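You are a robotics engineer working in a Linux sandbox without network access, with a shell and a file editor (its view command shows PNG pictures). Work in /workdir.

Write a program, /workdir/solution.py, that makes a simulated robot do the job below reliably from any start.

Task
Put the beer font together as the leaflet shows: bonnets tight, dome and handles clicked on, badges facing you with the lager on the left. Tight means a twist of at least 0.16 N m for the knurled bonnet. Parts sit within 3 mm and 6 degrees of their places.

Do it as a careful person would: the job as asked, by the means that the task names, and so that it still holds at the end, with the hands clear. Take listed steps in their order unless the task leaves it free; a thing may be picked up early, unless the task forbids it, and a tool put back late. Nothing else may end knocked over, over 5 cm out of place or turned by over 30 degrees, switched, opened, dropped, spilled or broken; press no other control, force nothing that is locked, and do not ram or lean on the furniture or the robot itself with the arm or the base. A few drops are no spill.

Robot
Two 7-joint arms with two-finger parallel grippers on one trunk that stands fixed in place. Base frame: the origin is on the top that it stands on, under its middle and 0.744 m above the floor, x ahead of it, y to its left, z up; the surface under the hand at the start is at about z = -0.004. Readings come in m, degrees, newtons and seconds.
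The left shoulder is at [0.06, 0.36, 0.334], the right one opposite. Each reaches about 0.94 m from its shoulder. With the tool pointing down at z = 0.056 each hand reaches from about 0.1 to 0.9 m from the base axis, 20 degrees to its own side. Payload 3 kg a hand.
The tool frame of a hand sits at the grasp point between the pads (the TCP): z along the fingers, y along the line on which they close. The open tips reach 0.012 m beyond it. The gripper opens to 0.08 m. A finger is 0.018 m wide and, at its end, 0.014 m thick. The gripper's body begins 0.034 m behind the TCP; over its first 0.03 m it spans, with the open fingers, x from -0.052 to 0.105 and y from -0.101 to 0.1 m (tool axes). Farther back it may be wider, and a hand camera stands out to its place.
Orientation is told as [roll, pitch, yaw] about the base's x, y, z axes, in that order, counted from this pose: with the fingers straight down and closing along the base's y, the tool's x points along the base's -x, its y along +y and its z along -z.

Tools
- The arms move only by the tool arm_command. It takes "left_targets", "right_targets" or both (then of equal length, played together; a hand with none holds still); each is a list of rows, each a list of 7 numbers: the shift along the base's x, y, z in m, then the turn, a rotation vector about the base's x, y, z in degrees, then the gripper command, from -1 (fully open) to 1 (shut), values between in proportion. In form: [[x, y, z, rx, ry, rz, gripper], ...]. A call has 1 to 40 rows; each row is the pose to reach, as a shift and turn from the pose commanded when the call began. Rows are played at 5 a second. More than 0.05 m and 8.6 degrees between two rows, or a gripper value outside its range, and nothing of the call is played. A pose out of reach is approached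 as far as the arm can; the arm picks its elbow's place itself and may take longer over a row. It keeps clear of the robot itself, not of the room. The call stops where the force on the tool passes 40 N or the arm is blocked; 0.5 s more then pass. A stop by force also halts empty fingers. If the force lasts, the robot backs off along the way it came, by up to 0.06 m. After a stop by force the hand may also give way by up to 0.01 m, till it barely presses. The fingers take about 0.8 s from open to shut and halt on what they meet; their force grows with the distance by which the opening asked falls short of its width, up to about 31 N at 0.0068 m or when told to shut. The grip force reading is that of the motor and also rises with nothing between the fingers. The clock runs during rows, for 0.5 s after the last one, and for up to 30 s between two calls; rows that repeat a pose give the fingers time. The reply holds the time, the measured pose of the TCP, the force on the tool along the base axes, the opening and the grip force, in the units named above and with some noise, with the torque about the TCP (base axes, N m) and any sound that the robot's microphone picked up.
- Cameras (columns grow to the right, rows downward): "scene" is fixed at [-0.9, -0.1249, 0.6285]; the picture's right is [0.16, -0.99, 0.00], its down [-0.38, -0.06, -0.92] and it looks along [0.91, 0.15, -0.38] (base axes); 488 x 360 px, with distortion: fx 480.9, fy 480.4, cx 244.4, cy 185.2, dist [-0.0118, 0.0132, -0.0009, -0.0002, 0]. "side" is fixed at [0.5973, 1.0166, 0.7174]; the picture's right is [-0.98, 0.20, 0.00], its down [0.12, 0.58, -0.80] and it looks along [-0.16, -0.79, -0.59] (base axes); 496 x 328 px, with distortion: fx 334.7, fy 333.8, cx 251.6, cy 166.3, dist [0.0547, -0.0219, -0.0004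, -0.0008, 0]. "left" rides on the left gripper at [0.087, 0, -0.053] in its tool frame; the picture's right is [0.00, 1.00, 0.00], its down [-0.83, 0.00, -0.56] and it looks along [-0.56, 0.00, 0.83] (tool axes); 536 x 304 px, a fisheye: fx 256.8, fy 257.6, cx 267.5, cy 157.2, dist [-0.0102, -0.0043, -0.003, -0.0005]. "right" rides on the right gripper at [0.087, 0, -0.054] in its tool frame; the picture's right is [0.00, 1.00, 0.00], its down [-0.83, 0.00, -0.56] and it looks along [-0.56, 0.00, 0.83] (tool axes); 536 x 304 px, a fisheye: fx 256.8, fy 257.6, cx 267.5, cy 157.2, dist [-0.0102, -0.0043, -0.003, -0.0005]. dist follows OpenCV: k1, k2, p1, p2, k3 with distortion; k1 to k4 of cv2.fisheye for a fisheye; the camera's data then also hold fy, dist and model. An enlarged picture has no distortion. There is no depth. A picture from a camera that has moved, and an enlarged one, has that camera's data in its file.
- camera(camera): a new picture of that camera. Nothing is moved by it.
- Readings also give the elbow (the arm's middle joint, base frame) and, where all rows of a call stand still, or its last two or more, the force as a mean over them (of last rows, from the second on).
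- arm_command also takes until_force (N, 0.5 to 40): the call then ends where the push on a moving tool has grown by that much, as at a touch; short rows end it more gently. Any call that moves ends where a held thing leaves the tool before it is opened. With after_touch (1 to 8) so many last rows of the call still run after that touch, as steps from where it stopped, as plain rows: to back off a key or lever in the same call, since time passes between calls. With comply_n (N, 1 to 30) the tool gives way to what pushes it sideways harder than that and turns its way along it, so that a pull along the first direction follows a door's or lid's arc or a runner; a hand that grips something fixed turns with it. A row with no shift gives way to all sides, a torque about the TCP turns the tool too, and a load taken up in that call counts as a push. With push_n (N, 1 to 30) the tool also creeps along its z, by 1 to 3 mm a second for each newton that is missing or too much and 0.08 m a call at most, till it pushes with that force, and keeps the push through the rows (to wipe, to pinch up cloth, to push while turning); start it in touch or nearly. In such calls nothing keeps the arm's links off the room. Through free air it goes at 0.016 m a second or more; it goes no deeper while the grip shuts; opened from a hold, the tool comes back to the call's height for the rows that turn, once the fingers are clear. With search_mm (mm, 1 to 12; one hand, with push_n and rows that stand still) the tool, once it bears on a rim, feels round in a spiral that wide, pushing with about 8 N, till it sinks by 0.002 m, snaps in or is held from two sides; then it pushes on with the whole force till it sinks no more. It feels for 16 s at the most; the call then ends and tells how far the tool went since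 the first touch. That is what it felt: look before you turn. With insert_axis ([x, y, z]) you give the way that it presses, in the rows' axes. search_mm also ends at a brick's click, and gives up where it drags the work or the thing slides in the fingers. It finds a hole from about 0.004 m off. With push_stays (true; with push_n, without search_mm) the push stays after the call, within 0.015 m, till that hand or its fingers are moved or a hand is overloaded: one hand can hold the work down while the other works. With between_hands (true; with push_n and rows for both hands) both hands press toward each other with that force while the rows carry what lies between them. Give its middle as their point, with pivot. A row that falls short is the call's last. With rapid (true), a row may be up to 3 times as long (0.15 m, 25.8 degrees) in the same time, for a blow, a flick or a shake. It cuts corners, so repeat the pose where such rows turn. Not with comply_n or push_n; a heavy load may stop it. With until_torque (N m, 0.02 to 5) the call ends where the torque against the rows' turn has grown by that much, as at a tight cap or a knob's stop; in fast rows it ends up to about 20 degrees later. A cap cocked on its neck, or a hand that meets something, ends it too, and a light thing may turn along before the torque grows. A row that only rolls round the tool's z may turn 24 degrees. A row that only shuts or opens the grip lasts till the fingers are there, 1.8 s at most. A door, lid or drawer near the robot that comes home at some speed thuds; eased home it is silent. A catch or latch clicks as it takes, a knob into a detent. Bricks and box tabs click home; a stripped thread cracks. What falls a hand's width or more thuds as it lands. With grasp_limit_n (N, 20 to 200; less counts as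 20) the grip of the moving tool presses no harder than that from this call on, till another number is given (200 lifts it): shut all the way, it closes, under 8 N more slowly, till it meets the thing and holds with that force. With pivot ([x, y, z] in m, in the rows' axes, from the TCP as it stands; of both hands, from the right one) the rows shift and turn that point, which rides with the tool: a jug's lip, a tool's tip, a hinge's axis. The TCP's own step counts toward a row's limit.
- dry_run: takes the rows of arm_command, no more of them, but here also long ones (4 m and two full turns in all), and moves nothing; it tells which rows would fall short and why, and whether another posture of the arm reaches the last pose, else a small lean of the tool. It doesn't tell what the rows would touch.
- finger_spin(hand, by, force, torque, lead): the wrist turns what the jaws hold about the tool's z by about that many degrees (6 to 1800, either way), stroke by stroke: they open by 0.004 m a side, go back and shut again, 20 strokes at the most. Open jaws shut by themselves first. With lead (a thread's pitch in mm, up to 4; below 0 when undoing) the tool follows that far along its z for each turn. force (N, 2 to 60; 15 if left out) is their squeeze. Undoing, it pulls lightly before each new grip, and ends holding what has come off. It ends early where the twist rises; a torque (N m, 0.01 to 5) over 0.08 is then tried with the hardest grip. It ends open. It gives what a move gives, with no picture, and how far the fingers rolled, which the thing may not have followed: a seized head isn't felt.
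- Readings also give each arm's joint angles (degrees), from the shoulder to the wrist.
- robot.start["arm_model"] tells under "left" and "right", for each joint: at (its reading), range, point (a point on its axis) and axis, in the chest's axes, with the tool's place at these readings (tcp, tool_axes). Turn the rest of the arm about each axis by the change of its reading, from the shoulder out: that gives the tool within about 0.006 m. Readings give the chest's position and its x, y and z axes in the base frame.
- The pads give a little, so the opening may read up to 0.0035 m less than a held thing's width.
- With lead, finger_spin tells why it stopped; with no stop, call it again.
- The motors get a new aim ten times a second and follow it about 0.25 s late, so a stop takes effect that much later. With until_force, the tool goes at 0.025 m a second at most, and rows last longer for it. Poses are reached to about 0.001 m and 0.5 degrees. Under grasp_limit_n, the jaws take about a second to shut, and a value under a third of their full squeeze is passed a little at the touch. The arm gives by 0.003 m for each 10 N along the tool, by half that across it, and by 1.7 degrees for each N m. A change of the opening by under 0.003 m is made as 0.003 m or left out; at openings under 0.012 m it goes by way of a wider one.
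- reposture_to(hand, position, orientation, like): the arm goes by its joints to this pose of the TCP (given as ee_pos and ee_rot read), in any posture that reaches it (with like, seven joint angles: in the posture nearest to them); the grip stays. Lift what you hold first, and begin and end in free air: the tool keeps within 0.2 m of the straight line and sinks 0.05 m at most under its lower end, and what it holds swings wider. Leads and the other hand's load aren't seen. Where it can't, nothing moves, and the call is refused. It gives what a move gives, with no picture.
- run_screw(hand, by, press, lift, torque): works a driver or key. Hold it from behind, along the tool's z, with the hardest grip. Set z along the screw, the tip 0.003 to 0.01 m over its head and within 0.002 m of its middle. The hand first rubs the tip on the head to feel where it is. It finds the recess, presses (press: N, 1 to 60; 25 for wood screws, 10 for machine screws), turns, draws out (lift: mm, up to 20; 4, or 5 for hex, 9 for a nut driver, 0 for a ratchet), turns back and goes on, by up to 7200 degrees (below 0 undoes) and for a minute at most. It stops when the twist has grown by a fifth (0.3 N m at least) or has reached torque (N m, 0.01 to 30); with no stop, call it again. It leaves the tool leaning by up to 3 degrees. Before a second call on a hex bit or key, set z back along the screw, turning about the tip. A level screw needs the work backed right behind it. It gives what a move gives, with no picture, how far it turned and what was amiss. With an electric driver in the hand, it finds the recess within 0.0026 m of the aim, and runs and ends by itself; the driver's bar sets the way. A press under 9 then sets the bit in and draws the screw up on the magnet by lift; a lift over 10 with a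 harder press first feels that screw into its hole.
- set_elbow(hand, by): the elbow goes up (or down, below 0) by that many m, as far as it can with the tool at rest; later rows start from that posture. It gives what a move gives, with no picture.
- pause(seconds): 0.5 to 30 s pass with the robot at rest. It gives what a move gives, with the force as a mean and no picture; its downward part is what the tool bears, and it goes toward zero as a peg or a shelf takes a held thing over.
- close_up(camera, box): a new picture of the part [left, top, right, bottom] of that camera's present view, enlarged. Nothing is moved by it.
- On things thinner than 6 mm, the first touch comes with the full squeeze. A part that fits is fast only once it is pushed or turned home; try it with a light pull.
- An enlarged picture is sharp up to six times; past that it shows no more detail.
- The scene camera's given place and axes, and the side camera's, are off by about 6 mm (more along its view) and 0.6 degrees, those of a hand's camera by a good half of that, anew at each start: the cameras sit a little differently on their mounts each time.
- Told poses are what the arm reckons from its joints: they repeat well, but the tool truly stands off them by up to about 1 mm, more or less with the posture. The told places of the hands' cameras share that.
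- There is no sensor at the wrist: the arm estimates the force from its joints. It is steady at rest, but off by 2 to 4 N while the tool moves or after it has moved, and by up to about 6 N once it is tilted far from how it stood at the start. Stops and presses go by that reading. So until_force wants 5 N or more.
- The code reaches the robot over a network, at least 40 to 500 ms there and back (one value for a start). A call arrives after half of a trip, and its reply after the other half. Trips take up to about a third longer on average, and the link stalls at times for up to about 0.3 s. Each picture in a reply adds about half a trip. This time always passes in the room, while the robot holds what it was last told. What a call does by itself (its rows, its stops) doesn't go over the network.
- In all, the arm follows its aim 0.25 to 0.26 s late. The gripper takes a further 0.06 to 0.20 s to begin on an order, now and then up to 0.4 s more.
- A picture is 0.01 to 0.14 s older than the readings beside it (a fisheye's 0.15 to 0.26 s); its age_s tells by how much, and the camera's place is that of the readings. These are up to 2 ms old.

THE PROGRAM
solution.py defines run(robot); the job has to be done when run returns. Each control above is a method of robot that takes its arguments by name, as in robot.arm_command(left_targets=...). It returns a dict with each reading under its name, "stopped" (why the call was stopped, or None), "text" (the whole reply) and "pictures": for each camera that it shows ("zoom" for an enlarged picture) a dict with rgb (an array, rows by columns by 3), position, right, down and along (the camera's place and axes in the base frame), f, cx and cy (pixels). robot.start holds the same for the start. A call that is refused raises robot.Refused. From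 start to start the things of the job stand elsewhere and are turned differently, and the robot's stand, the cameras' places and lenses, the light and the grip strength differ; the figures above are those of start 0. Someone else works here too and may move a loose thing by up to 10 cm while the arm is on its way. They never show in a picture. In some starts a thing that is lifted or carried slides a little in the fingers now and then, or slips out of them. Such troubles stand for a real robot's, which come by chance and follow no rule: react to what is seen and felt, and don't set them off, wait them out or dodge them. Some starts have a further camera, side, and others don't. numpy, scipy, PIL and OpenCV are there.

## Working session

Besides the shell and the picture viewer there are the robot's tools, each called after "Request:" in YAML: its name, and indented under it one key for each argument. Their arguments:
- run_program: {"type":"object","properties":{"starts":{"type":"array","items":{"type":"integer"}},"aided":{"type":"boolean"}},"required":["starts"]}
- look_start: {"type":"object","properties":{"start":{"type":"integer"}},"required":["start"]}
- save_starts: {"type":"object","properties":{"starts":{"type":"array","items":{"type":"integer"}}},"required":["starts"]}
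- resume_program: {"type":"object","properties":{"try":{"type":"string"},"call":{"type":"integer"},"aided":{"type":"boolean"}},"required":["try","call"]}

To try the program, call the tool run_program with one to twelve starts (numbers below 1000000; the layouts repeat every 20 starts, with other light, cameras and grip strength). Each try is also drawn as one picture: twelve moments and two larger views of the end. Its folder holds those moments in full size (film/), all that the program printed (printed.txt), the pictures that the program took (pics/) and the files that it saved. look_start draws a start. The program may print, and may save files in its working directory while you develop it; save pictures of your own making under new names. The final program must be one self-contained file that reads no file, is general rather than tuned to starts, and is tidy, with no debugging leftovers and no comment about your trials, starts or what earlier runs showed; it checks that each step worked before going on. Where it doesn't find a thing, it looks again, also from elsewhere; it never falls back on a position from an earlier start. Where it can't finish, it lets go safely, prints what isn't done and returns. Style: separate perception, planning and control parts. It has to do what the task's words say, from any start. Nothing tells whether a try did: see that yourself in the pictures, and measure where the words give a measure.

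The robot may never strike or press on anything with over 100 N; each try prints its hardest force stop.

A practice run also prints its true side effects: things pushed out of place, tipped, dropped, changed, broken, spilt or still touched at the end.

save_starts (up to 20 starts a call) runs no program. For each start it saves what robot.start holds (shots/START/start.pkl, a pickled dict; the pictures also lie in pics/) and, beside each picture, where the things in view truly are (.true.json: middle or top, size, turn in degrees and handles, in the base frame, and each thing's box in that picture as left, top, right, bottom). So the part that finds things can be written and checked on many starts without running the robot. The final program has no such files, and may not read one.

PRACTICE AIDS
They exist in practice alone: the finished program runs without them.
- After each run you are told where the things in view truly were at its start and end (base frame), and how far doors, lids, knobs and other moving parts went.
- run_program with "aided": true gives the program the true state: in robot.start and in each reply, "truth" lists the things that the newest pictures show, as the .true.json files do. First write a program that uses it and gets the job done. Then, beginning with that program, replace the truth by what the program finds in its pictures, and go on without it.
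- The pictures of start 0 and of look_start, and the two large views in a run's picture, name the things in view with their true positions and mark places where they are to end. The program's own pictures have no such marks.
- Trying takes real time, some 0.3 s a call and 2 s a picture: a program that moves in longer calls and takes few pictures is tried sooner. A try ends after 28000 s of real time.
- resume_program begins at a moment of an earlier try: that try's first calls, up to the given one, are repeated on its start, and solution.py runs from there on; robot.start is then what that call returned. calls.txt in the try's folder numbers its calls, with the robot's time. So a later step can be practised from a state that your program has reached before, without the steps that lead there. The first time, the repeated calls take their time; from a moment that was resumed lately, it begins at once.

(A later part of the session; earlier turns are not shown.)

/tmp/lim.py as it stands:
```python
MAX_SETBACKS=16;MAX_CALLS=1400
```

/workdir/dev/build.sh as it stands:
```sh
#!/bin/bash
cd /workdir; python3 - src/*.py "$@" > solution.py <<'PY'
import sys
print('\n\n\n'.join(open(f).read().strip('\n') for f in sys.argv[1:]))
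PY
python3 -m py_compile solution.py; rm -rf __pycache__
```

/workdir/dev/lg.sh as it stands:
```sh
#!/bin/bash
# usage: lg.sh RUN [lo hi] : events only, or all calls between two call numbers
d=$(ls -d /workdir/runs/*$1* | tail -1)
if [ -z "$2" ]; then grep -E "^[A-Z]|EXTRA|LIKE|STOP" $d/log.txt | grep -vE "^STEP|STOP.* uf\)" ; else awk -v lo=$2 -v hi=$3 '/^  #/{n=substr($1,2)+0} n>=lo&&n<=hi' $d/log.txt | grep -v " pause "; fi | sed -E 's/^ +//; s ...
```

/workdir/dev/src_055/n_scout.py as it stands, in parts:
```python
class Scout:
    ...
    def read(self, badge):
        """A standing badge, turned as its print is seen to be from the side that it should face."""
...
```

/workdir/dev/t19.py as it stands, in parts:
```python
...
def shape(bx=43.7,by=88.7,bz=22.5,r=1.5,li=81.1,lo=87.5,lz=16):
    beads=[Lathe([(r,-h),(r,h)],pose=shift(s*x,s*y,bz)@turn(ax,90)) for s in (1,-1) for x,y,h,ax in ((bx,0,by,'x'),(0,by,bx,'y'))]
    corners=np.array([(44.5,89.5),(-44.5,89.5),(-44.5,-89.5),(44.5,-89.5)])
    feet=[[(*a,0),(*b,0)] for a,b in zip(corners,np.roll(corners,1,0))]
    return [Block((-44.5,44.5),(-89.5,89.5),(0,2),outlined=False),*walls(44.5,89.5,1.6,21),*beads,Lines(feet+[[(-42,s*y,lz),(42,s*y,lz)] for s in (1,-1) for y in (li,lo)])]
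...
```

```bash
cd /workdir; cat src/h_space.py
```

```text
class Balls:
    """An obstacle made of balls."""

    def __init__(self, middles, radii):
        self.middles, self.radii = middles, radii

    def corners(self):
        return np.vstack([self.middles - self.radii[:, None], self.middles + self.radii[:, None]])

    def distance(self, points):
        return (cdist(points, self.middles) - self.radii).min(1)


def finger_points(opening, spacing):
    return Thing("fingers", finger_shape(opening), np.eye(4)).surface(spacing)


def body_points(spacing):
    return Thing("hand", HAND_BODY, np.eye(4)).surface(spacing)


class Space:
    """What one arm must keep clear of, with its fingers so far open and perhaps with a load."""

    AMPLE = 0.04
    FROM_ITSELF = 0.012

    def __init__(self, kinematics, obstacles, table, opening, load=None):
        self.kinematics, self.table = kinematics, table
        self.obstacles = [(o, o.corners().min(0), o.corners().max(0)) for o in obstacles]
        self.pieces = [np.vstack([finger_points(opening, 0.015), body_points(0.03)]),
                       *([load.surface(0.03)] if load else [])]
        self.hand = np.vstack(self.pieces)

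    def gap(self, points, radii=0.0, table=True):
        """The least gap of each row of balls to the obstacles and the table, up to AMPLE."""
        radii = np.broadcast_to(radii, points.shape[1])
        gaps = np.minimum((points[..., 2] - radii).min(1) - self.table, self.AMPLE)
        if not table:
            gaps[gaps > 0.0005] = self.AMPLE
        reach = radii.max() + self.AMPLE
        lows, highs = points.min(1) - reach, points.max(1) + reach
        for obstacle, low, high in self.obstacles:
            rows = np.flatnonzero(((lows < high) & (highs > low)).all(1))
            near = points[rows]
            row, column = np.nonzero(((near > low - reach) & (near < high + reach)).all(2))
            if len(row):
                depth = obstacle.distance(near[row, column]) - radii[column]
                np.minimum.at(gaps, rows[row], depth)
        return gaps

    def tool_gap(self, poses):
        return self.gap(carried(poses, self.hand))

    def tightness(self, ways, points, least, weight, table=True):
        """Grows as points of the tool come near obstacles on each way; inf under the least gap."""
        gaps = np.full(len(ways), self.AMPLE)
        for poses in ways.swapaxes(0, 1):
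            rows = np.flatnonzero(gaps > least)
            gaps[rows] = np.minimum(gaps[rows], self.gap(carried(poses[rows], points), 0, table))
        costs = weight / np.maximum(gaps, least) - weight / self.AMPLE
        return np.where(gaps > least, costs, np.inf)

    def arm_gap(self, postures):
        kinematics = self.kinematics
        frames = kinematics.frames(postures)
        balls, radii, link = kinematics.balls(frames), kinematics.radii, kinematics.ball_link
        gaps = self.gap(balls[:, link >= 2], radii[link >= 2] + 0.004)
        outer = np.concatenate([balls[:, link >= 4], carried(frames[:, -1], self.hand)], 1)
        room = np.concatenate([radii[link >= 4], np.zeros(len(self.hand))]) + self.FROM_ITSELF
        for index in np.flatnonzero(link < 2):
            apart = length(outer - balls[:, index, None]) - room - radii[index]
            gaps = np.minimum(gaps, apart.min(1))
        return gaps

    def all_gaps(self, postures):
        """The gaps of the arm, the hand and any load, in a row each."""
        tools = self.kinematics.tool(postures)
        return np.array([self.arm_gap(postures),
                         *(self.gap(carried(tools, piece)) for piece in self.pieces)])

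    def reach(self, ways, thorough=False):
        """The best first posture for each way of tool poses, and its cost (inf if there is none).

        Postures are sought from the usual ones and, to be thorough, from wild guesses as well.
        """
        best, costs = np.zeros((len(ways), 7)), np.full(len(ways), np.inf)
        rounds = [((0,), 0), ((35, -35, 75, -75), 0.3)] + [(None, 1.2)] * thorough
        for leans, good_enough in rounds:
            rows = np.flatnonzero(costs > good_enough)
            if not len(rows):
                break
            angles = leans or CHANCE.uniform(-140, 140, np.clip(4000 // len(rows), 8, 80))
            seeds = np.vstack([self.kinematics.seeds(ways[rows, 0], lean) for lean in angles])
            if leans is None:
                seeds += CHANCE.normal(0, (15, 40, 15, 15, 70, 30, 70), seeds.shape)
            rows = np.tile(rows, len(angles))
            for row, posture, cost in zip(rows, *self.follow(ways[rows], seeds)):
                if cost < costs[row]:
                    best[row], costs[row] = posture, cost
        return best, costs

    def follow(self, ways, seeds):
        """For each way, the first posture near its seed and the worst awkwardness from there on."""
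        postures, costs = np.array([seeds] * ways.shape[1]), np.zeros(len(ways))
        for index, poses in enumerate(ways.swapaxes(0, 1)):
            rows = np.flatnonzero(np.isfinite(costs))
            before = postures[max(index - 1, 0), rows]
            found, good = self.kinematics.solve(poses[rows], before, 10 if index else 30)
            if index:
                good &= np.abs(found - before).max(1) < 28
            postures[index, rows], costs[rows[~good]] = found, np.inf
            if good.any():
                costs[rows[good]] = np.maximum(costs[rows[good]], self.awkwardness(found[good]))
        return postures[0], costs

    def awkwardness(self, postures):
        """Grows near obstacles and the joints' ends, and with an odd elbow or a straight wrist."""
        gap = self.arm_gap(postures)
        elbow = self.kinematics.frames(postures)[:, 3, 2, 3]
        cost = (1.5 * (1 - gap / self.AMPLE) ** 2 + 1.5 * np.clip(1 - gap / 0.008, 0, 1) ** 2
                + np.clip(1 - self.kinematics.slack(postures) / 12, 0, 1) ** 2
                + 3 * np.maximum(0.55 - elbow, 0) + (postures[:, 2] / 150) ** 2
                + np.clip((np.abs(postures[:, 2]) - 75) / 30, 0, 1) ** 2
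                + np.clip((postures[:, 0] - 110) / 35, 0, 2) ** 2
                + np.clip((57 - postures[:, 3]) / 30, 0, 2) ** 2
                + np.clip((postures[:, 3] - 140) / 35, 0, 1) ** 2
                + np.clip((20 - postures[:, 5]) / 35, 0, 2) ** 2)
        return np.where(gap > 0, cost, np.inf)

    def least_gaps(self, postures):
        """The gaps to keep close by these postures: a bit less than theirs, where that is small."""
        gaps = self.all_gaps(postures)
        return np.minimum(gaps - np.clip(np.abs(gaps) / 2, 0.0005, 0.002), 0.008)

    def passable(self, start, goal, clear):
        """Whether the joints can move straight between two postures, through clear ones only."""
        postures = np.linspace(start, goal, int(length((goal - start) * JOINT_LEVERS) / 0.8) + 3)
        track = self.kinematics.tool(postures)[:, :3, 3]
        return (track[:, 2].min() > track[[0, -1], 2].min() - 0.035
                and length(track - np.linspace(track[0], track[-1], len(track))).max() < 0.16
                and clear(postures[1::6]).all() and clear(postures).all())

    def route(self, start, goal, avoid=()):
        """Postures that lead from start to goal in straight moves of the joints, or None.

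        The gaps that it keeps grow from either end.
        """
        kinematics = self.kinematics
        ends = np.array([start, goal])
        end_points, end_gaps = kinematics.tool(ends)[:, :3, 3], self.least_gaps(ends)[:, None]

        def clear(postures):
            growth = 0.12 * cdist(kinematics.tool(postures)[:, :3, 3], end_points)
            return (self.all_gaps(postures) > np.minimum((end_gaps + growth).min(2), 0.025)).all(0)

        def passable(a, b):
            return (all(np.abs(np.concatenate([a, b]) - move).max() > 3 for move in avoid)
                    and self.passable(a, b, clear))

        if passable(start, goal):
            return [goal]
        nodes, known = ends, {(0, 1): False}
        for spread in (0, 12, 25, 40):
            extra = self.raised(np.linspace(start, goal, 5))
            if spread:
                extra = np.vstack([nodes, extra])
                extra = extra[CHANCE.integers(len(extra), size=90)]
                extra = np.clip(extra + CHANCE.normal(0, spread, extra.shape), *kinematics.limits)
            nodes = np.vstack([nodes, extra[clear(extra)]])
            weights = cdist(nodes * JOINT_LEVERS, nodes * JOINT_LEVERS) + 8
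            for _ in range(150):
                for (i, j), good in known.items():
                    if not good:
                        weights[i, j] = weights[j, i] = np.inf
                before = dijkstra(weights, indices=1, return_predecessors=True)[1]
                if before[0] < 0:
                    break
                chain = [0]
                while chain[-1] != 1:
                    chain.append(before[chain[-1]])
                for pair in zip(chain, chain[1:]):
                    if pair not in known:
                        known[pair] = passable(*nodes[list(pair)])
                    if not known[pair]:
                        break
                else:
                    return list(nodes[chain[1:]])
        return None

    def detour(self, start, goal):
        """A route that threads its way out of one narrow place and into another, or None."""
        way_in = self.way_out(goal)
        way_out = way_in and self.way_out(start)
        between = way_out and self.route(way_out[-1], way_in[-1])
        return between and way_out[1:] + between + way_in[-2::-1]

    def way_out(self, start):
        """Postures that lead from the start into the open air ahead of the robot, or None.

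        It gropes in small steps from the places that it has reached, those that have got farthest
        and are least tried first.
        """
        least = self.least_gaps(start[None])

        def clear(postures):
            return (self.all_gaps(postures) > least).all(0)

        paths, priority = {(): [start]}, {(): -0.5}
        for _ in range(600):
            cells = (sorted(priority, key=priority.get, reverse=True)[:8] * 64)[:64]
            origins = np.array([paths[cell][-1] for cell in cells])
            steps = CHANCE.normal(0, 0.7, origins.shape) * CHANCE.uniform(0.3, 1, (64, 1))
            ends = np.clip(origins + steps / JOINT_LEVERS, *self.kinematics.limits)
            tools, gaps = self.kinematics.tool(ends), self.all_gaps(ends)
            free = (gaps > least).all(0) & clear((origins + ends) / 2)
            for origin, end, tool, gap, good in zip(cells, ends, tools, gaps.min(0), free):
                priority[origin] -= 0.004
                cell = tuple(np.round([*tool[:3, 3] / 0.03, *2 * tool[:3, 1], gap / 0.01]))
                if good and cell not in paths:
                    short = max(0.15 - tool[0, 3], 0) + max(self.table + 0.34 - tool[2, 3], 0)
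                    paths[cell], priority[cell] = paths[origin] + [end], 4 * gap - short
                    if not short and gap > 0.03:
                        return self.straightened(paths[cell], clear)
        return None

    def straightened(self, path, clear):
        """A path without those postures that straight moves can leave out."""
        kept = [0]
        while kept[-1] < len(path) - 1:
            onward = range(min(kept[-1] + 12, len(path) - 1), kept[-1] + 1, -1)
            kept.append(next((index for index in onward
                              if self.passable(path[kept[-1]], path[index], clear)), kept[-1] + 1))
        return [path[index] for index in kept]

    def raised(self, postures):
        """The postures, and others like them with the tool higher or farther from the shoulder."""
        kinematics, found = self.kinematics, [postures[1:-1]]
        tools = kinematics.tool(postures)
        outward = unit((tools[:, :3, 3] - kinematics.shoulder) * [1, 1, 0])
        for rise, out in ((0.06, 0), (0.14, 0), (0.25, 0), (0.36, 0), (0.05, 0.08), (0.3, 0.1),
                          (0.05, -0.08), (0.3, -0.08)):
            poses = tools.copy()
            poses[:, :3, 3] += outward * out
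            poses[:, 2, 3] = np.minimum(poses[:, 2, 3] + rise, 0.5)
            solutions, good = kinematics.solve(poses, postures)
            found.append(solutions[good])
        return np.vstack(found)
```

```bash
cd /workdir/runs; python3 - <<'PY'
import glob,re,collections
C=collections.Counter();N=0;per=collections.Counter();L=[]
for f in sorted(glob.glob('0[3-6]*/printed.txt')):
    t=open(f).read()
    if 'drip tray: done' not in t: continue
    N+=1;k=0
    for l in t.split('\n'):
        if 'left the tool' in l or 'slipped out' in l:
            kind=l.split(':')[0].split()[-1];how='row' if 'in row' in l else 'transit';C[kind,how]+=1;k+=1
            if kind in('tray','grid'): L.append((f.split('/')[0],kind,how))
    per[k]+=1
print(N,sorted(per.items()));print(sorted(C.items()));print(L)
PY
```

```text
128 [(0, 84), (1, 27), (2, 8), (3, 6), (4, 1), (5, 2)]
[(('badge', 'row'), 2), (('badge', 'transit'), 1), (('bonnet', 'row'), 7), (('bonnet', 'transit'), 8), (('dome', 'row'), 5), (('dome', 'transit'), 2), (('grid', 'row'), 5), (('grid', 'transit'), 3), (('handle', 'row'), 14), (('handle', 'transit'), 2), (('piston', 'row'), 2), (('piston', 'transit'), 1), (('seal', 'row'), 1), (('seal', 'transit'), 9), (('tray', 'row'), 7), (('tray', 'transit'), 6)]
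[('034_start20', 'grid', 'row'), ('038_start71', 'tray', 'row'), ('038_start74', 'tray', 'row'), ('038_start75', 'tray', 'row'), ('040_start67', 'tray', 'row'), ('043_start90', 'tray', 'transit'), ('044_start100', 'tray', 'transit'), ('046_start27', 'tray', 'transit'), ('046_start47', 'tray', 'row'), ('046_start47', 'tray', 'row'), ('048_start102', 'grid', 'row'), ('048_start102', 'grid', 'transit'), ('048_start105', 'tray', 'transit'), ('055_start133', 'grid', 'row'), ('056_start141', 'tray', 'transit'), ('056_start141', 'tray', 'row'), ('059_start143', 'grid', 'row'), ('062_start165', 'grid', 'row'), ('062_start167', 'tray', 'transit'), ('062_start167', 'grid', 'transit'), ('066_start171', 'grid', 'transit')]
```

```bash
cd /workdir/runs; for d in 043_start90 044_start100 046_start27 048_start102 048_start105 056_start141 062_start167; do echo "== $d: $(grep -c . $d/printed.txt) $(tail -1 $d/printed.txt | cut -c1-60)"; grep -B1 'repos.*left the tool' $d/log.txt | grep -o '#[0-9]* .\{0,60\}' | head -2 | cut -c1-70; grep '^drip' $d/printed.txt | cut -c1-70; done; grep -h 'repos.*left the tool' 0[3-6]*/log.txt | grep -o '\[[^]]*\] F' | tr -d '[]F' | awk -F, '{printf "%d ", $3}'
```

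```text
== 043_start90: 16 The font is put together.
#115 t195/611 repos r  [198.2, 109.5, 75.5] F [0.5, 0.5, 2.0] w 0
drip tray: stopped (right hand): the held thing left the tool; the com
drip tray: done
drip grid: done
== 044_start100: 17 The font is put together.
drip tray: stopped (left hand): the held thing left the tool; the comm
drip tray: done
drip grid: done
== 046_start27: 20 The font is put together.
#119 t280/379 repos r  [152.0, 253.2, 197.2] F [-2.4, -0.6, -1.1]
#120 t282/380 repos r  [252.8, 239.8, 262.8] F [-2.9, -1.7, -1.7]
drip tray: stopped (right hand): the held thing left the tool; the com
drip tray: done
drip grid: the right arm finds no way
drip grid: done
== 048_start102: 16 The font is put together.
#202 t409/911 repos r  [612.7, -79.2, 224.0] F [-2.0, -2.1, 0.5] 
drip tray: done
drip grid: stopped in row 4 (left hand): the held thing left the tool;
drip grid: stopped (right hand): the held thing left the tool; the com
drip grid: done
== 048_start105: 16 The font is put together.
#85 t171/558 repos l  [306.6, 76.1, 124.2] F [-0.7, 0.9, -0.2] w
#86 t172/559 repos l  [286.9, -10.5, 167.3] F [-3.0, -0.6, -1.2]
drip tray: stopped (left hand): the held thing left the tool; the comm
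drip tray: done
drip grid: done
== 056_start141: 19 The font is put together.
#88 t161/527 repos r  [164.5, 48.5, 66.9] F [0.5, 0.0, 0.9] w 0.
#674 t1333/1900 repos r  [521.7, -275.1, 134.9] F [-0.5, -0.5, 1.
drip tray: stopped (right hand): the held thing left the tool; the com
drip tray: stopped in row 4 (right hand): the held thing left the tool
drip tray: done
drip grid: the grid is not where it was
drip grid: done
== 062_start167: 22 The font is put together.
#132 t320/843 repos r  [475.6, -6.0, 165.7] F [2.0, 0.4, 0.3] w 1
#133 t322/844 repos r  [443.4, -3.3, 129.2] F [1.1, 1.1, 1.3] w 0
drip tray: the seal is not where it was
drip tray: stopped (right hand): the held thing left the tool; the com
drip tray: done
drip grid: the right arm finds no way
drip grid: the left arm finds no way
drip grid: stopped (left hand): the held thing left the tool; the comm
drip grid: the right arm finds no way
drip grid: done
83 333 65 238 226 75 262 288 71 224 167 66 134 138 129 254 grep: 044_start100/log.txt: No such file or directory
```

```bash
cd /workdir; dev/build.sh; cp solution.py dev/final_069.py; dev/build.sh /tmp/lim.py dev/dbg.py; df -h /workdir | tail -1
```

```text
/dev/vda        252G   19G   63G  24% /
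```

Request:
run_program:
  starts: [181,182,183,184,185,186,187,188,189,190]

```text
start 181: the program ran to its end; ended at 1456 s after 796 calls; force stops 0; side effects: none; picture: runs/069_start181/film.png
truly, at the start (base frame, m): steel drip tray middle [0.173, 0.13, 0.008], turned 39.0 degrees; black drip grid middle [0.141, -0.191, 0.006], turned -77.0 degrees; red seat seal middle [0.315, -0.163, 0.0], turned -138.0 degrees; white piston middle [0.244, -0.33, 0.021], turned -67.0 degrees; yellow lager badge middle [0.339, -0.252, 0.035], turned -89.0 degrees; red seat seal middle [0.35, 0.136, 0.0], turned 55.0 degrees; white piston middle [0.38, -0.288, 0.031], turned 22.0 degrees; green cider badge middle [0.341, -0.354, 0.035], turned -89.0 degrees; knurled bonnet middle [0.397, 0.141, 0.003], turned -150.0 degrees; black tap handle middle [0.444, -0.155, 0.008], turned 123.0 degrees; knurled bonnet middle [0.426, 0.213, 0.003], turned -95.0 degrees; black tap handle middle [0.496, -0.315, 0.008], turned -77.0 degrees; copper dome cap middle [0.246, 0.325, 0.01], turned -54.0 degrees; font leaflet middle [0.587, 0.245, 0.133], turned -94.0 degrees
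truly, at the end (base frame, m): steel drip tray middle [0.286, -0.034, 0.014], turned -89.0 degrees; black drip grid middle [0.286, -0.034, 0.029], turned 91.0 degrees; red seat seal middle [0.315, 0.03, 0.19], turned 112.0 degrees; white piston middle [0.318, -0.097, 0.22], turned 10.0 degrees; yellow lager badge middle [0.392, 0.031, 0.24], turned -89.0 degrees; red seat seal middle [0.317, -0.097, 0.19], turned -75.0 degrees; white piston middle [0.315, 0.03, 0.22], turned -53.0 degrees; green cider badge middle [0.393, -0.096, 0.24], turned -90.0 degrees; knurled bonnet middle [0.317, -0.096, 0.209], turned -15.0 degrees; black tap handle middle [0.318, -0.097, 0.263], turned -74.0 degrees; knurled bonnet middle [0.315, 0.03, 0.209], turned -10.0 degrees; black tap handle middle [0.315, 0.03, 0.263], turned 98.0 degrees; copper dome cap middle [0.393, -0.032, 0.241], turned 7.0 degrees
drip tray: done
drip grid: done
left seal: stopped (right hand): the held thing left the tool; the commanded pose is now the measured one
left seal: done
left piston: done
left bonnet: done
right seal: done
right piston: done
right bonnet: the bonnet is not where it was
right bonnet: done
dome: done
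lager badge: done
cider badge: done
left handle: done
right handle: done
The font is put together.

start 182: the program ran to its end; ended at 1207 s after 634 calls; force stops 0; side effects: none; picture: runs/069_start182/film.png
truly, at the start (base frame, m): steel drip tray middle [0.254, 0.193, 0.006], turned 29.0 degrees; black drip grid middle [0.077, -0.166, 0.004], turned -147.0 degrees; red seat seal middle [0.249, -0.138, -0.002], turned -51.0 degrees; white piston middle [0.494, -0.423, 0.02], turned -18.0 degrees; yellow lager badge middle [0.332, -0.225, 0.035], turned -97.0 degrees; red seat seal middle [0.151, -0.051, -0.002], turned 80.0 degrees; white piston middle [0.38, -0.462, 0.02], turned -117.0 degrees; green cider badge middle [0.319, -0.331, 0.035], turned -97.0 degrees; knurled bonnet middle [0.407, 0.155, 0.002], turned 32.0 degrees; black tap handle middle [0.381, -0.204, 0.017], turned 97.0 degrees; knurled bonnet middle [0.416, 0.246, 0.002], turned 171.0 degrees; black tap handle middle [0.458, -0.262, 0.011], turned -56.0 degrees; copper dome cap middle [0.395, 0.364, 0.009], turned -143.0 degrees; font leaflet middle [0.623, 0.321, 0.125], turned -98.0 degrees
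truly, at the end (base frame, m): steel drip tray middle [0.307, -0.004, 0.013], turned -97.0 degrees; black drip grid middle [0.307, -0.004, 0.029], turned -97.0 degrees; red seat seal middle [0.331, -0.075, 0.199], turned 67.0 degrees; white piston middle [0.347, 0.059, 0.23], turned -94.0 degrees; yellow lager badge middle [0.427, 0.049, 0.252], turned -97.0 degrees; white piston middle [0.332, -0.074, 0.23], turned -56.0 degrees; green cider badge middle [0.411, -0.084, 0.252], turned -97.0 degrees; knurled bonnet middle [0.331, -0.074, 0.219], turned 57.0 degrees; black tap handle middle [0.332, -0.074, 0.277], turned -44.0 degrees; knurled bonnet middle [0.347, 0.059, 0.219], turned -94.0 degrees; black tap handle middle [0.347, 0.059, 0.277], turned -164.0 degrees; copper dome cap middle [0.419, -0.017, 0.253], turned 94.0 degrees
drip tray: done
drip grid: done
left seal: done
left piston: done
left bonnet: done
right seal: done
right piston: done
right bonnet: done
dome: stopped in row 4 (left hand): the held thing left the tool; the commanded pose is now the measured one
dome: done
lager badge: done
cider badge: done
left handle: done
right handle: done
The font is put together.

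start 183: the program ran to its end; ended at 1312 s after 686 calls; force stops 0; side effects: none; picture: runs/069_start183/film.png
truly, at the start (base frame, m): steel drip tray middle [0.407, 0.444, 0.007], turned -85.0 degrees; black drip grid middle [0.208, -0.219, 0.004], turned 64.0 degrees; red seat seal middle [0.513, 0.38, -0.001], turned -108.0 degrees; white piston middle [0.542, -0.129, 0.02], turned -25.0 degrees; yellow lager badge middle [0.347, -0.077, 0.035], turned -94.0 degrees; red seat seal middle [0.17, 0.443, -0.001], turned -108.0 degrees; white piston middle [0.474, -0.277, 0.02], turned 170.0 degrees; green cider badge middle [0.339, -0.183, 0.035], turned -94.0 degrees; knurled bonnet middle [0.56, 0.106, 0.002], turned 68.0 degrees; black tap handle middle [0.497, -0.031, 0.006], turned -48.0 degrees; knurled bonnet middle [0.407, 0.289, 0.002], turned 44.0 degrees; black tap handle middle [0.469, -0.14, 0.012], turned -63.0 degrees; copper dome cap middle [0.298, 0.295, 0.009], turned -71.0 degrees; pillar candle middle [0.944, -0.104, 0.162], turned 86.0 degrees; font leaflet middle [0.654, 0.486, 0.126], turned -94.0 degrees; pillar candle middle [0.953, 0.026, 0.166], turned 86.0 degrees
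truly, at the end (base frame, m): steel drip tray middle [0.313, 0.143, 0.013], turned 86.0 degrees; black drip grid middle [0.312, 0.144, 0.029], turned -94.0 degrees; red seat seal middle [0.35, 0.207, 0.197], turned 14.0 degrees; white piston middle [0.349, 0.207, 0.229], turned 11.0 degrees; yellow lager badge middle [0.429, 0.2, 0.25], turned -94.0 degrees; red seat seal middle [0.339, 0.075, 0.197], turned 23.0 degrees; white piston middle [0.34, 0.075, 0.229], turned -152.0 degrees; green cider badge middle [0.419, 0.068, 0.25], turned -94.0 degrees; knurled bonnet middle [0.349, 0.207, 0.218], turned 123.0 degrees; black tap handle middle [0.34, 0.075, 0.275], turned -109.0 degrees; knurled bonnet middle [0.339, 0.075, 0.218], turned 45.0 degrees; black tap handle middle [0.349, 0.207, 0.275], turned -50.0 degrees; copper dome cap middle [0.424, 0.135, 0.251], turned -12.0 degrees
drip tray: done
drip grid: done
left seal: done
left piston: done
left bonnet: stopped in row 4 (left hand): the held thing left the tool; the commanded pose is now the measured one
left bonnet: done
right seal: done
right piston: done
right bonnet: done
dome: done
lager badge: done
cider badge: done
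left handle: done
right handle: done
The font is put together.

start 184: the program ran to its end; ended at 1380 s after 808 calls; force stops 0; side effects: none; picture: runs/069_start184/film.png
truly, at the start (base frame, m): steel drip tray middle [0.144, 0.191, 0.001], turned 92.0 degrees; black drip grid middle [0.157, -0.225, -0.001], turned 0.0 degrees; red seat seal middle [0.137, 0.005, -0.006], turned 86.0 degrees; white piston middle [0.513, -0.027, 0.014], turned -157.0 degrees; yellow lager badge middle [0.303, -0.187, 0.027], turned -96.0 degrees; red seat seal middle [0.341, 0.299, -0.006], turned 44.0 degrees; white piston middle [0.445, -0.032, 0.014], turned -147.0 degrees; green cider badge middle [0.294, -0.28, 0.027], turned -96.0 degrees; knurled bonnet middle [0.534, 0.025, -0.003], turned 91.0 degrees; black tap handle middle [0.256, 0.018, 0.007], turned -3.0 degrees; knurled bonnet middle [0.402, 0.328, -0.003], turned -90.0 degrees; black tap handle middle [0.432, -0.183, 0.001], turned -20.0 degrees; copper dome cap middle [0.388, 0.215, 0.003], turned -32.0 degrees; font leaflet middle [0.627, 0.302, 0.123], turned -99.0 degrees; pillar candle middle [0.895, -0.222, 0.152], turned 84.0 degrees; pillar candle middle [0.908, -0.093, 0.162], turned 84.0 degrees
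truly, at the end (base frame, m): steel drip tray middle [0.277, 0.039, 0.007], turned -96.0 degrees; black drip grid middle [0.276, 0.04, 0.021], turned 85.0 degrees; white piston middle [0.31, 0.095, 0.196], turned 80.0 degrees; yellow lager badge middle [0.38, 0.088, 0.215], turned -96.0 degrees; red seat seal middle [0.298, -0.021, 0.169], turned -79.0 degrees; white piston middle [0.299, -0.021, 0.196], turned -156.0 degrees; green cider badge middle [0.368, -0.027, 0.215], turned -96.0 degrees; knurled bonnet middle [0.298, -0.021, 0.187], turned -8.0 degrees; black tap handle middle [0.31, 0.095, 0.237], turned 99.0 degrees; knurled bonnet middle [0.31, 0.095, 0.187], turned 164.0 degrees; black tap handle middle [0.299, -0.021, 0.237], turned -150.0 degrees; copper dome cap middle [0.374, 0.03, 0.216], turned 43.0 degrees
drip tray: done
drip grid: done
left seal: stopped (right hand): the held thing left the tool; the commanded pose is now the measured one
left seal: done
left piston: done
left bonnet: done
right seal: the seal lies otherwise than it seemed
right seal: done
right piston: done
right bonnet: done
dome: done
lager badge: done
cider badge: done
left handle: done
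right handle: done
The font is put together.

start 185: the program ran to its end; ended at 1261 s after 632 calls; force stops 0; side effects: none; picture: runs/069_start185/film.png
truly, at the start (base frame, m): steel drip tray middle [0.244, 0.148, 0.005], turned -85.0 degrees; black drip grid middle [0.229, -0.409, 0.003], turned 143.0 degrees; red seat seal middle [0.391, 0.085, -0.002], turned -41.0 degrees; white piston middle [0.33, -0.285, 0.001], turned 100.0 degrees; yellow lager badge middle [0.394, -0.336, 0.033], turned -84.0 degrees; red seat seal middle [0.194, -0.057, -0.002], turned -9.0 degrees; white piston middle [0.277, -0.282, 0.001], turned -26.0 degrees; green cider badge middle [0.405, -0.436, 0.033], turned -84.0 degrees; knurled bonnet middle [0.553, -0.029, 0.001], turned -158.0 degrees; black tap handle middle [0.549, -0.291, 0.005], turned -16.0 degrees; knurled bonnet middle [0.384, 0.176, 0.001], turned 132.0 degrees; black tap handle middle [0.566, -0.374, 0.005], turned 26.0 degrees; copper dome cap middle [0.37, 0.272, 0.007], turned 86.0 degrees; font leaflet middle [0.585, 0.237, 0.124], turned -89.0 degrees
truly, at the end (base frame, m): steel drip tray middle [0.32, -0.124, 0.011], turned 97.0 degrees; black drip grid middle [0.32, -0.123, 0.027], turned -83.0 degrees; red seat seal middle [0.357, -0.182, 0.185], turned -123.0 degrees; white piston middle [0.343, -0.058, 0.215], turned -133.0 degrees; yellow lager badge middle [0.417, -0.05, 0.234], turned -84.0 degrees; red seat seal middle [0.343, -0.058, 0.185], turned -42.0 degrees; white piston middle [0.357, -0.182, 0.214], turned 165.0 degrees; green cider badge middle [0.432, -0.173, 0.234], turned -84.0 degrees; knurled bonnet middle [0.357, -0.182, 0.204],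 turned -164.0 degrees; black tap handle middle [0.357, -0.182, 0.257], turned -82.0 degrees; knurled bonnet middle [0.343, -0.058, 0.204], turned -55.0 degrees; black tap handle middle [0.344, -0.057, 0.258], turned 105.0 degrees; copper dome cap middle [0.424, -0.111, 0.235], turned 105.0 degrees
drip tray: done
drip grid: done
left seal: done
left piston: done
left bonnet: done
right seal: done
right piston: done
right bonnet: done
dome: done
lager badge: done
cider badge: done
left handle: done
right handle: done
The font is put together.

start 186: the program ran to its end; ended at 1405 s after 747 calls; force stops 0; side effects: none; picture: runs/069_start186/film.png
truly, at the start (base frame, m): steel drip tray middle [0.405, 0.386, 0.009], turned 101.0 degrees; black drip grid middle [-0.071, 0.127, 0.007], turned -151.0 degrees; red seat seal middle [0.196, 0.314, 0.001], turned -131.0 degrees; white piston middle [0.165, 0.119, 0.029], turned -141.0 degrees; yellow lager badge middle [0.133, -0.005, 0.038], turned -142.0 degrees; red seat seal middle [0.61, 0.204, 0.001], turned 152.0 degrees; white piston middle [0.159, 0.061, 0.023], turned 151.0 degrees; green cider badge middle [0.05, -0.07, 0.038], turned -142.0 degrees; knurled bonnet middle [0.501, 0.009, 0.004], turned -70.0 degrees; black tap handle middle [0.272, -0.112, 0.008], turned 179.0 degrees; knurled bonnet middle [0.486, 0.239, 0.004], turned -68.0 degrees; black tap handle middle [0.182, -0.198, 0.008], turned 119.0 degrees; copper dome cap middle [0.632, 0.294, 0.011], turned 83.0 degrees
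truly, at the end (base frame, m): steel drip tray middle [0.272, 0.168, 0.015], turned 38.0 degrees; black drip grid middle [0.272, 0.169, 0.031], turned -142.0 degrees; red seat seal middle [0.24, 0.103, 0.198], turned 63.0 degrees; white piston middle [0.344, 0.185, 0.23], turned -98.0 degrees; yellow lager badge middle [0.393, 0.122, 0.251], turned -142.0 degrees; red seat seal middle [0.344, 0.185, 0.198], turned -40.0 degrees; white piston middle [0.24, 0.104, 0.23], turned -42.0 degrees; green cider badge middle [0.289, 0.041, 0.251], turned -142.0 degrees; knurled bonnet middle [0.344, 0.185, 0.219], turned -105.0 degrees; black tap handle middle [0.344, 0.185, 0.275], turned 153.0 degrees; knurled bonnet middle [0.24, 0.103, 0.219], turned -13.0 degrees; black tap handle middle [0.24, 0.104, 0.275], turned -95.0 degrees; copper dome cap middle [0.341, 0.082, 0.252], turned -128.0 degrees; lighter button middle [0.199, -1.068, 0.151], slid to -0.0 (shut 0.0, open 0.003); gas lighter middle [0.221, -1.052, 0.132], turned 38.0 degrees
truly, parts that move: lighter button slides from 0 (shut) to 3 (open) mm: -0 at the start, -0 to -0 on the way, -0 at the end
drip tray: done
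drip grid: done
left seal: done
left piston: done
left bonnet: done
right seal: done
right piston: done
right bonnet: done
dome: done
lager badge: done
cider badge: done
left handle: done
right handle: done
The font is put together.

start 187: the program ran to its end; ended at 2224 s after 853 calls; force stops 0; side effects: none; picture: runs/069_start187/film.png
truly, at the start (base frame, m): steel drip tray middle [0.484, 0.402, 0.011], turned -180.0 degrees; black drip grid middle [-0.127, 0.113, 0.009], turned -157.0 degrees; red seat seal middle [0.145, 0.257, 0.003], turned -25.0 degrees; white piston middle [0.277, -0.212, 0.025], turned -170.0 degrees; yellow lager badge middle [0.08, -0.059, 0.04], turned -130.0 degrees; red seat seal middle [0.086, 0.24, 0.003], turned -125.0 degrees; white piston middle [0.139, -0.215, 0.006], turned -127.0 degrees; green cider badge middle [0.013, -0.14, 0.04], turned -130.0 degrees; knurled bonnet middle [0.335, 0.312, 0.007], turned -75.0 degrees; black tap handle middle [0.262, -0.183, 0.011], turned -53.0 degrees; knurled bonnet middle [0.406, 0.188, 0.007], turned -84.0 degrees; black tap handle middle [0.162, -0.131, 0.019], turned -84.0 degrees; copper dome cap middle [0.279, 0.416, 0.013], turned -23.0 degrees; pillar candle middle [0.632, -0.331, 0.17], turned 50.0 degrees; font leaflet middle [0.641, 0.178, 0.126], turned -130.0 degrees
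truly, at the end (base frame, m): steel drip tray middle [0.181, 0.139, 0.018], turned -130.0 degrees; black drip grid middle [0.182, 0.139, 0.033], turned -130.0 degrees; red seat seal middle [0.163, 0.07, 0.199], turned -28.0 degrees; white piston middle [0.249, 0.169, 0.23], turned 168.0 degrees; yellow lager badge middle [0.309, 0.119, 0.251], turned -130.0 degrees; red seat seal middle [0.248, 0.169, 0.199], turned -151.0 degrees; white piston middle [0.164, 0.069, 0.23], turned -125.0 degrees; green cider badge middle [0.224, 0.019, 0.251], turned -130.0 degrees; knurled bonnet middle [0.248, 0.169, 0.219], turned -160.0 degrees; black tap handle middle [0.249, 0.169, 0.275], turned -157.0 degrees; knurled bonnet middle [0.164, 0.069, 0.219], turned -80.0 degrees; black tap handle middle [0.164, 0.069, 0.275], turned -117.0 degrees; copper dome cap middle [0.266, 0.068, 0.252], turned 128.0 degrees; sausage middle [-0.007, -1.102, 0.135]; lighter button middle [0.361, -1.087, 0.154], slid to -0.0 (shut 0.0, open 0.003)
truly, parts that move: lighter button slides from 0 (shut) to 3 (open) mm: -0 at the start, -0 to -0 on the way, -0 at the end
drip tray: the fingers meet something
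drip tray: stopped in row 1 (right hand): the arm was blocked; the commanded pose is now the measured one
drip tray: done
drip grid: the right arm finds no way
drip grid: done
left seal: done
left piston: done
left bonnet: done
right seal: done
right piston: the piston lies otherwise than it seemed
right piston: the fingers meet something
right piston: done
right bonnet: done
dome: done
lager badge: done
cider badge: done
left handle: done
right handle: done
The font is put together.

start 188: the program ran to its end; ended at 1177 s after 657 calls; force stops 1, the hardest at 41 N; side effects: none; picture: runs/069_start188/film.png
truly, at the start (base frame, m): steel drip tray middle [0.143, 0.115, 0.009], turned -13.0 degrees; black drip grid middle [0.214, -0.406, 0.007], turned -164.0 degrees; red seat seal middle [0.244, -0.087, 0.002], turned -150.0 degrees; white piston middle [0.527, -0.195, 0.021], turned 54.0 degrees; yellow lager badge middle [0.395, -0.289, 0.034], turned -84.0 degrees; red seat seal middle [0.116, -0.065, 0.002], turned -79.0 degrees; white piston middle [0.584, -0.353, 0.021], turned 52.0 degrees; green cider badge middle [0.405, -0.382, 0.034], turned -84.0 degrees; knurled bonnet middle [0.282, 0.113, 0.005], turned 166.0 degrees; black tap handle middle [0.507, -0.145, 0.008], turned 105.0 degrees; knurled bonnet middle [0.426, 0.201, 0.005], turned -112.0 degrees; black tap handle middle [0.54, -0.246, 0.008], turned 22.0 degrees; copper dome cap middle [0.316, 0.273, 0.011], turned 99.0 degrees; font leaflet middle [0.591, 0.333, 0.125], turned -84.0 degrees
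truly, at the end (base frame, m): steel drip tray middle [0.323, -0.072, 0.014], turned 96.0 degrees; black drip grid middle [0.324, -0.073, 0.028], turned 97.0 degrees; red seat seal middle [0.344, -0.012, 0.176], turned 177.0 degrees; white piston middle [0.356, -0.127, 0.203], turned 143.0 degrees; yellow lager badge middle [0.414, -0.004, 0.222], turned -84.0 degrees; red seat seal middle [0.357, -0.126, 0.176], turned 37.0 degrees; white piston middle [0.344, -0.011, 0.203], turned 149.0 degrees; green cider badge middle [0.426, -0.119, 0.222], turned -84.0 degrees; knurled bonnet middle [0.344, -0.011, 0.194], turned -15.0 degrees; black tap handle middle [0.356, -0.127, 0.243], turned -13.0 degrees; knurled bonnet middle [0.356, -0.127, 0.194], turned -44.0 degrees; black tap handle middle [0.344, -0.011, 0.243], turned 149.0 degrees; copper dome cap middle [0.42, -0.062, 0.223], turned -65.0 degrees
drip tray: the drip tray does not go in
drip tray: done
drip grid: done
left seal: done
left piston: done
left bonnet: done
right seal: done
right piston: done
right bonnet: done
dome: done
lager badge: done
cider badge: done
left handle: done
right handle: done
The font is put together.

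start 189: the program ran to its end; ended at 1121 s after 595 calls; force stops 0; side effects: none; picture: runs/069_start189/film.png
truly, at the start (base frame, m): steel drip tray middle [0.086, 0.193, 0.006], turned -3.0 degrees; black drip grid middle [0.111, -0.199, 0.004], turned 139.0 degrees; red seat seal middle [0.148, -0.035, -0.001], turned 24.0 degrees; white piston middle [0.517, -0.125, 0.018], turned 33.0 degrees; yellow lager badge middle [0.356, -0.247, 0.031], turned -86.0 degrees; red seat seal middle [0.179, 0.02, -0.001], turned 49.0 degrees; white piston middle [0.329, -0.528, 0.018], turned -123.0 degrees; green cider badge middle [0.363, -0.341, 0.031], turned -86.0 degrees; knurled bonnet middle [0.521, 0.076, 0.002], turned 95.0 degrees; black tap handle middle [0.494, -0.197, 0.006], turned -81.0 degrees; knurled bonnet middle [0.397, 0.176, 0.002], turned -92.0 degrees; black tap handle middle [0.423, -0.261, 0.038], turned -86.0 degrees; copper dome cap middle [0.295, 0.166, 0.008], turned -128.0 degrees; font leaflet middle [0.565, 0.367, 0.118], turned -87.0 degrees
truly, at the end (base frame, m): steel drip tray middle [0.291, -0.029, 0.012], turned -86.0 degrees; black drip grid middle [0.291, -0.028, 0.026], turned -86.0 degrees; red seat seal middle [0.315, 0.033, 0.174], turned -168.0 degrees; white piston middle [0.316, 0.032, 0.202], turned -46.0 degrees; yellow lager badge middle [0.386, 0.037, 0.22], turned -86.0 degrees; red seat seal middle [0.323, -0.085, 0.174], turned -60.0 degrees; white piston middle [0.323, -0.084, 0.201], turned -39.0 degrees; green cider badge middle [0.394, -0.079, 0.22], turned -86.0 degrees; knurled bonnet middle [0.324, -0.084, 0.192], turned -14.0 degrees; black tap handle middle [0.323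, -0.084, 0.242], turned -153.0 degrees; knurled bonnet middle [0.315, 0.032, 0.192], turned -148.0 degrees; black tap handle middle [0.316, 0.031, 0.242], turned -73.0 degrees; copper dome cap middle [0.39, -0.021, 0.221], turned -54.0 degrees
drip tray: done
drip grid: done
left seal: done
left piston: done
left bonnet: done
right seal: done
right piston: done
right bonnet: done
dome: done
lager badge: done
cider badge: done
left handle: done
right handle: done
The font is put together.

start 190: the program ran to its end; ended at 1559 s after 852 calls; force stops 0; side effects: none; picture: runs/069_start190/film.png
truly, at the start (base frame, m): steel drip tray middle [0.099, 0.172, 0.01], turned -13.0 degrees; black drip grid middle [0.218, -0.286, 0.008], turned -90.0 degrees; red seat seal middle [0.321, 0.148, 0.003], turned -73.0 degrees; white piston middle [0.577, -0.146, 0.024], turned 44.0 degrees; yellow lager badge middle [0.371, -0.199, 0.039], turned -87.0 degrees; red seat seal middle [0.235, 0.016, 0.003], turned -92.0 degrees; white piston middle [0.345, -0.036, 0.012], turned -5.0 degrees; green cider badge middle [0.377, -0.304, 0.039], turned -87.0 degrees; knurled bonnet middle [0.479, 0.156, 0.006], turned 179.0 degrees; black tap handle middle [0.382, -0.089, 0.016], turned 133.0 degrees; knurled bonnet middle [0.404, 0.264, 0.006], turned -17.0 degrees; black tap handle middle [0.46, -0.111, 0.01], turned -104.0 degrees; copper dome cap middle [0.237, 0.375, 0.013], turned 12.0 degrees; font leaflet middle [0.609, 0.307, 0.125], turned -86.0 degrees
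truly, at the end (base frame, m): steel drip tray middle [0.309, 0.016, 0.017], turned 93.0 degrees; black drip grid middle [0.308, 0.016, 0.033], turned 93.0 degrees; red seat seal middle [0.344, -0.048, 0.199], turned 39.0 degrees; white piston middle [0.337, 0.083, 0.23], turned -125.0 degrees; yellow lager badge middle [0.416, 0.086, 0.251], turned -87.0 degrees; red seat seal middle [0.337, 0.082, 0.199], turned -81.0 degrees; white piston middle [0.344, -0.049, 0.23], turned 24.0 degrees; green cider badge middle [0.423, -0.044, 0.251], turned -87.0 degrees; knurled bonnet middle [0.344, -0.048, 0.219], turned -156.0 degrees; black tap handle middle [0.344, -0.049, 0.275], turned -164.0 degrees; knurled bonnet middle [0.337, 0.082, 0.219], turned 155.0 degrees; black tap handle middle [0.339, 0.083, 0.276], turned -151.0 degrees; copper dome cap middle [0.42, 0.022, 0.252], turned 95.0 degrees
drip tray: the tray is not where it was
drip tray: done
drip grid: done
left seal: done
left piston: done
left bonnet: done
right seal: done
right piston: the right piston does not go in
right piston: done
right bonnet: done
dome: done
lager badge: done
cider badge: done
left handle: done
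right handle: done
The font is put together.
```

```bash
cd /workdir/dev; W=190 ./lg.sh 069_start188 | grep -v '^SEEK' | head -24; echo; grep -h 'force on the tool passed\|passes\|40 N' ../runs/069_start188/log.txt | cut -c1-260; echo; W=150 ./lg.sh 069_start190 | grep -E 'ENTER right (piston|seal)|FASTEN (right piston|left handle)|SEEN (right seal|left handle)'; echo; grep -B3 -A3 'was blocked' ../runs/069_start187/log.txt | head -8| cut -c1-150
```

```text
CHOOSE @66 drip tray ('right','tilt',0,0.0,0.11,0.017) 20s
#70 repos r [608.3,-361.7,340.9] F [0.3,0.1,0.9] w 16.8 0.1 [-15,0,15,118,0,63,47] LIKE [0. -0. -0. 117. -0. 63. 47.]  
#71 repos r [477.7,-10.9,328.4] F [-0.1,0.5,2.0] w 16.8 0.0 [7,0,33,120,0,61,70] LIKE [40. -0. -0. 119. -0. 61. 70.]  
FIT1 inspect tray [-1.18 -1.26 2.81] [-1.09 -1.79 -0.14] s1.000 g0.08>0.46 m0.55
FIT2 check_load tray [0.02 -0.06 -2.79] [-2.6 0.71 -0.3] s1.006 g0.29>0.42 m0.41
LOAD 
FIT3 font_near font [-0.9 0.37 -0.25] [-0. -0.01 -0.02] s1.000 g0.24>0.60 
FIT4 check_load tray [-0.08 -0.05 -0.43] [-0.51 1.03 0.11] s1.011 g0.30>0.41 m0.47
LOAD 
#102 r 3x[0.0,0.0,0.0] push_n=8 search_mm=4 insert_axis=[0,0,-1] [279.8,-74.6,21.7] F [1.4,-0.4,2.2] w 2.4 39.3  STOP row 3 (right hand): the force on the tool passed its limit at 41 N (the 
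ENTER drip tray False [-0.65 0.26 30.58] 
FIT5 check_load tray [0.08 0.07 -0.34] [0.03 0.34 0.07] s1.011 g0.22>0.41 m0.47
LOAD 
#111 r 3x[0.0,0.0,0.0] push_n=8 search_mm=4 insert_axis=[0,0,-1] [285.5,-75.6,22.8] F [8.5,2.4,9.5] w 2.4 39.5  EXTRA {'the right tool went since the first touch': [0.0041,-0.0001,0.0007]}
ENTER drip tray False [-0.7 -0.25 30.7] 
SETBACK the drip tray does not go in
FIT6 check_load tray [0.07 -0.24 -0.4] [-0. 0.18 -0.02] s1.008 g0.33>0.44 m0.46
LOAD 
REFUSED reposture_to right [72. 11. -10. 111. -20. 31. 78.] [0.39 0.24 0.35] it found no way there; nothing moved
#123 repos r [328.2,222.0,344.9] F [0.5,0.0,0.4] w 2.4 39.4 [56,4,7,128,-21,11,25] LIKE [65. 3. -2. 128. -20. 11. 24.]  
FIT7 check_load tray [-0.25 -0.05 -0.38] [0.07 -0.06 0.31] s0.991 g0.21>0.37 m0.39
LOAD 
CHOOSE @135 drip tray ('right','tilt',0,0.0,0.12,0.017) 34s
FIT8 inspect tray [-3.87 0.28 -1.63] [-1.11 -1.9 0.17] s1.000 g0.11>0.38 m0.45

  #102 t163/570 arm_c r 3x[0.0, 0.0, 0.0] push_n=8 search_mm=4 insert_axis=[0, 0, -1] [279.8, -74.6, 21.7] F [1.4, -0.4, 2.2] w 2.4 39.3   M [-0.07, 0.17, 0.15] R [-3.4, -1.6, 96.0] STOP row 3 (right hand): the force on the tool passed its limit at 41 N (the r

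ENTER right seal True [-0.07 -0.49 2.47] 
SEEN right seal (True,([0.62,-0.04,1.51]),'')
ENTER right piston False [-0.71 0.5 47.12] 
ENTER right piston False [0.41 0.31 46.78] 
ENTER right piston False [0.09 0.16 46.89] 
ENTER right piston False [0.5 0.29 46.98] 
ENTER right piston False [0.05 -0.33 46.99] 
ENTER right piston False [-0.09 0.1 47.06] 
ENTER right piston False [-1.29 -0.36 47.05] 
ENTER right piston True [0.58 -0.54 0.2] 
FASTEN right piston True
FASTEN left handle True
SEEN left handle (True,([0.1 ,-0.04,0.31]),'')

  #120 t322/897 arm_c r 1x[-0.1, 1.2, 0.5] [129.0, 231.6, 43.2] F [-1.6, -4.1, 1.5] w 79.0 0.1   M [0.41, -0.23, -0.08] R [-0.2, -24.4, 119.2]  
  #121 t324/899 arm_c r 6x[-6.1, 11.0, -27.2] until_force=7 [122.5, 242.3, 16.7] F [1.6, -2.6, 0.7] w 79.0 0.0   M [0.11, 0.26, 0.15] R [-0.2, -24.5, 
  #122 t328/903 arm_c r 3x[0.0, 0.0, 0.0] grasp_limit_n=20 [122.2, 242.3, 16.7] F [1.8, -2.2, 0.8] w 10.9 18.3   M [0.08, 0.27, 0.17] R [-0.2, -24.5, 
  #123 t331/907 arm_c r 1x[0.0, 0.1, 6.0] [122.1, 242.5, 16.9] F [0.8, -3.1, 2.1] w 10.9 17.8   M [0.21, 0.03, 0.02] R [-0.3, -24.3, 119.2] STOP row 1
SETBACK stopped in row 1 (right hand): the arm was blocked; the commanded pose is now the measured one
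  #124 t332/909 arm_c r 1x[0.5, -0.4, 5.6] [121.0, 243.3, 24.1] F [-0.1, -2.0, 1.8] w 10.9 18.8   M [0.08, 0.13, -0.1] R [-0.7, -24.8, 120.1]  EXTRA {
  #125 t334/911 pause r  [121.0, 243.4, 24.2] F [0.2, -2.0, 1.6] w 10.9 19.0   M [0.09, 0.15, -0.1] R [-0.7, -24.9, 120.1]  EXTRA {'the right wrist le
FIT6 check_load seal tool-d [-0.   -0.03 -0.46] [-0.03 -0.19  0.  ] s1.005 g0.13>0.62 m0.64
```

```bash
cd /workdir/dev; M=1 W=170 ./lg.sh 069_start188 98 113 | grep '^#'; cd ../runs/069_start188; python3 - <<'PY'
import cv2,numpy as np
I=[cv2.imread(f'f{k}.jpg') for k in (1,2,4)]
W=max(i.shape[1] for i in I)
cv2.imwrite('/workdir/v/a.png',np.vstack([np.pad(i,((0,0),(0,W-i.shape[1]),(0,0))) for i in I]))
PY
```

```text
#99 r 2x[-0.5,0.6,-12.4] uf=12 [281.4,-75.9,30.8] F [0.3,0.3,1.0] w 2.4 39.0 M [-0.08,0.09,0.17] R [-3.1,-1.7,96.4] 
#100 r 1x[0.2,0.2,-4.3] uf=12 [281.4,-76.1,26.3] F [-0.1,0.8,0.0] w 2.4 39.1 M [-0.02,-0.09,0.06] R [-3.0,-1.6,95.9] 
#101 r 10x[0.0,0.0,-20.3] uf=7 [282.1,-75.3,22.2] F [-0.4,-0.7,1.9] w 2.4 38.8 M [-0.08,0.05,-0.01] R [-3.0,-1.8,95.9] STOP row 5 (right uf) 
#102 r 3x[0.0,0.0,0.0] push_n=8 search_mm=4 insert_axis=[0,0,-1] [279.8,-74.6,21.7] F [1.4,-0.4,2.2] w 2.4 39.3 M [-0.07,0.17,0.15] R [-3.4,-1.6,96.0] STOP row 3 (right h
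#103 r 8x[0.0,0.0,-15.5] uf=7 [279.9,-74.7,21.7] F [1.3,0.2,1.3] w 2.4 38.7 M [-0.06,0.23,-0.03] R [-3.3,-1.6,96.0] STOP row 3 (right uf) 
#104 r 5x[1.7,-1.0,24.8] [280.9,-75.5,46.6] F [0.5,-0.1,1.2] w 2.4 39.0 M [-0.19,0.08,0.1] R [-3.3,-1.6,96.0] 
#108 r 2x[0.1,0.0,-16.2] uf=12 [281.6,-75.8,30.3] F [-0.4,-0.9,0.7] w 2.4 39.6 M [-0.23,0.03,0.0] R [-3.2,-2.1,96.0] 
#109 r 1x[0.1,0.1,-4.0] uf=12 [281.6,-75.6,26.3] F [0.2,-0.1,0.0] w 2.4 39.5 M [-0.13,0.05,0.09] R [-3.2,-2.1,96.0] 
#110 r 10x[0.0,0.0,-20.3] uf=7 [281.2,-75.5,22.3] F [0.6,0.3,0.6] w 2.4 38.9 M [-0.2,0.19,0.0] R [-3.2,-2.1,96.0] STOP row 5 (right uf) 
#111 r 3x[0.0,0.0,0.0] push_n=8 search_mm=4 insert_axis=[0,0,-1] [285.5,-75.6,22.8] F [8.5,2.4,9.5] w 2.4 39.5 M [-0.12,0.04,0.28] R [-5.0,-3.0,100.3] EXTRA {'the right t
#112 r 8x[0.0,0.0,-16.8] uf=7 [285.5,-75.5,22.7] F [0.9,0.5,3.3] w 2.4 38.9 M [-0.24,0.01,0.0] R [-4.7,-2.9,100.3] STOP row 3 (right uf) 
#113 r 4x[-3.8,-0.2,23.6] [281.0,-76.1,46.5] F [-0.2,-0.1,-0.6] w 2.4 39.6 M [-0.27,-0.08,-0.01] R [-3.3,-1.9,96.3] 
```

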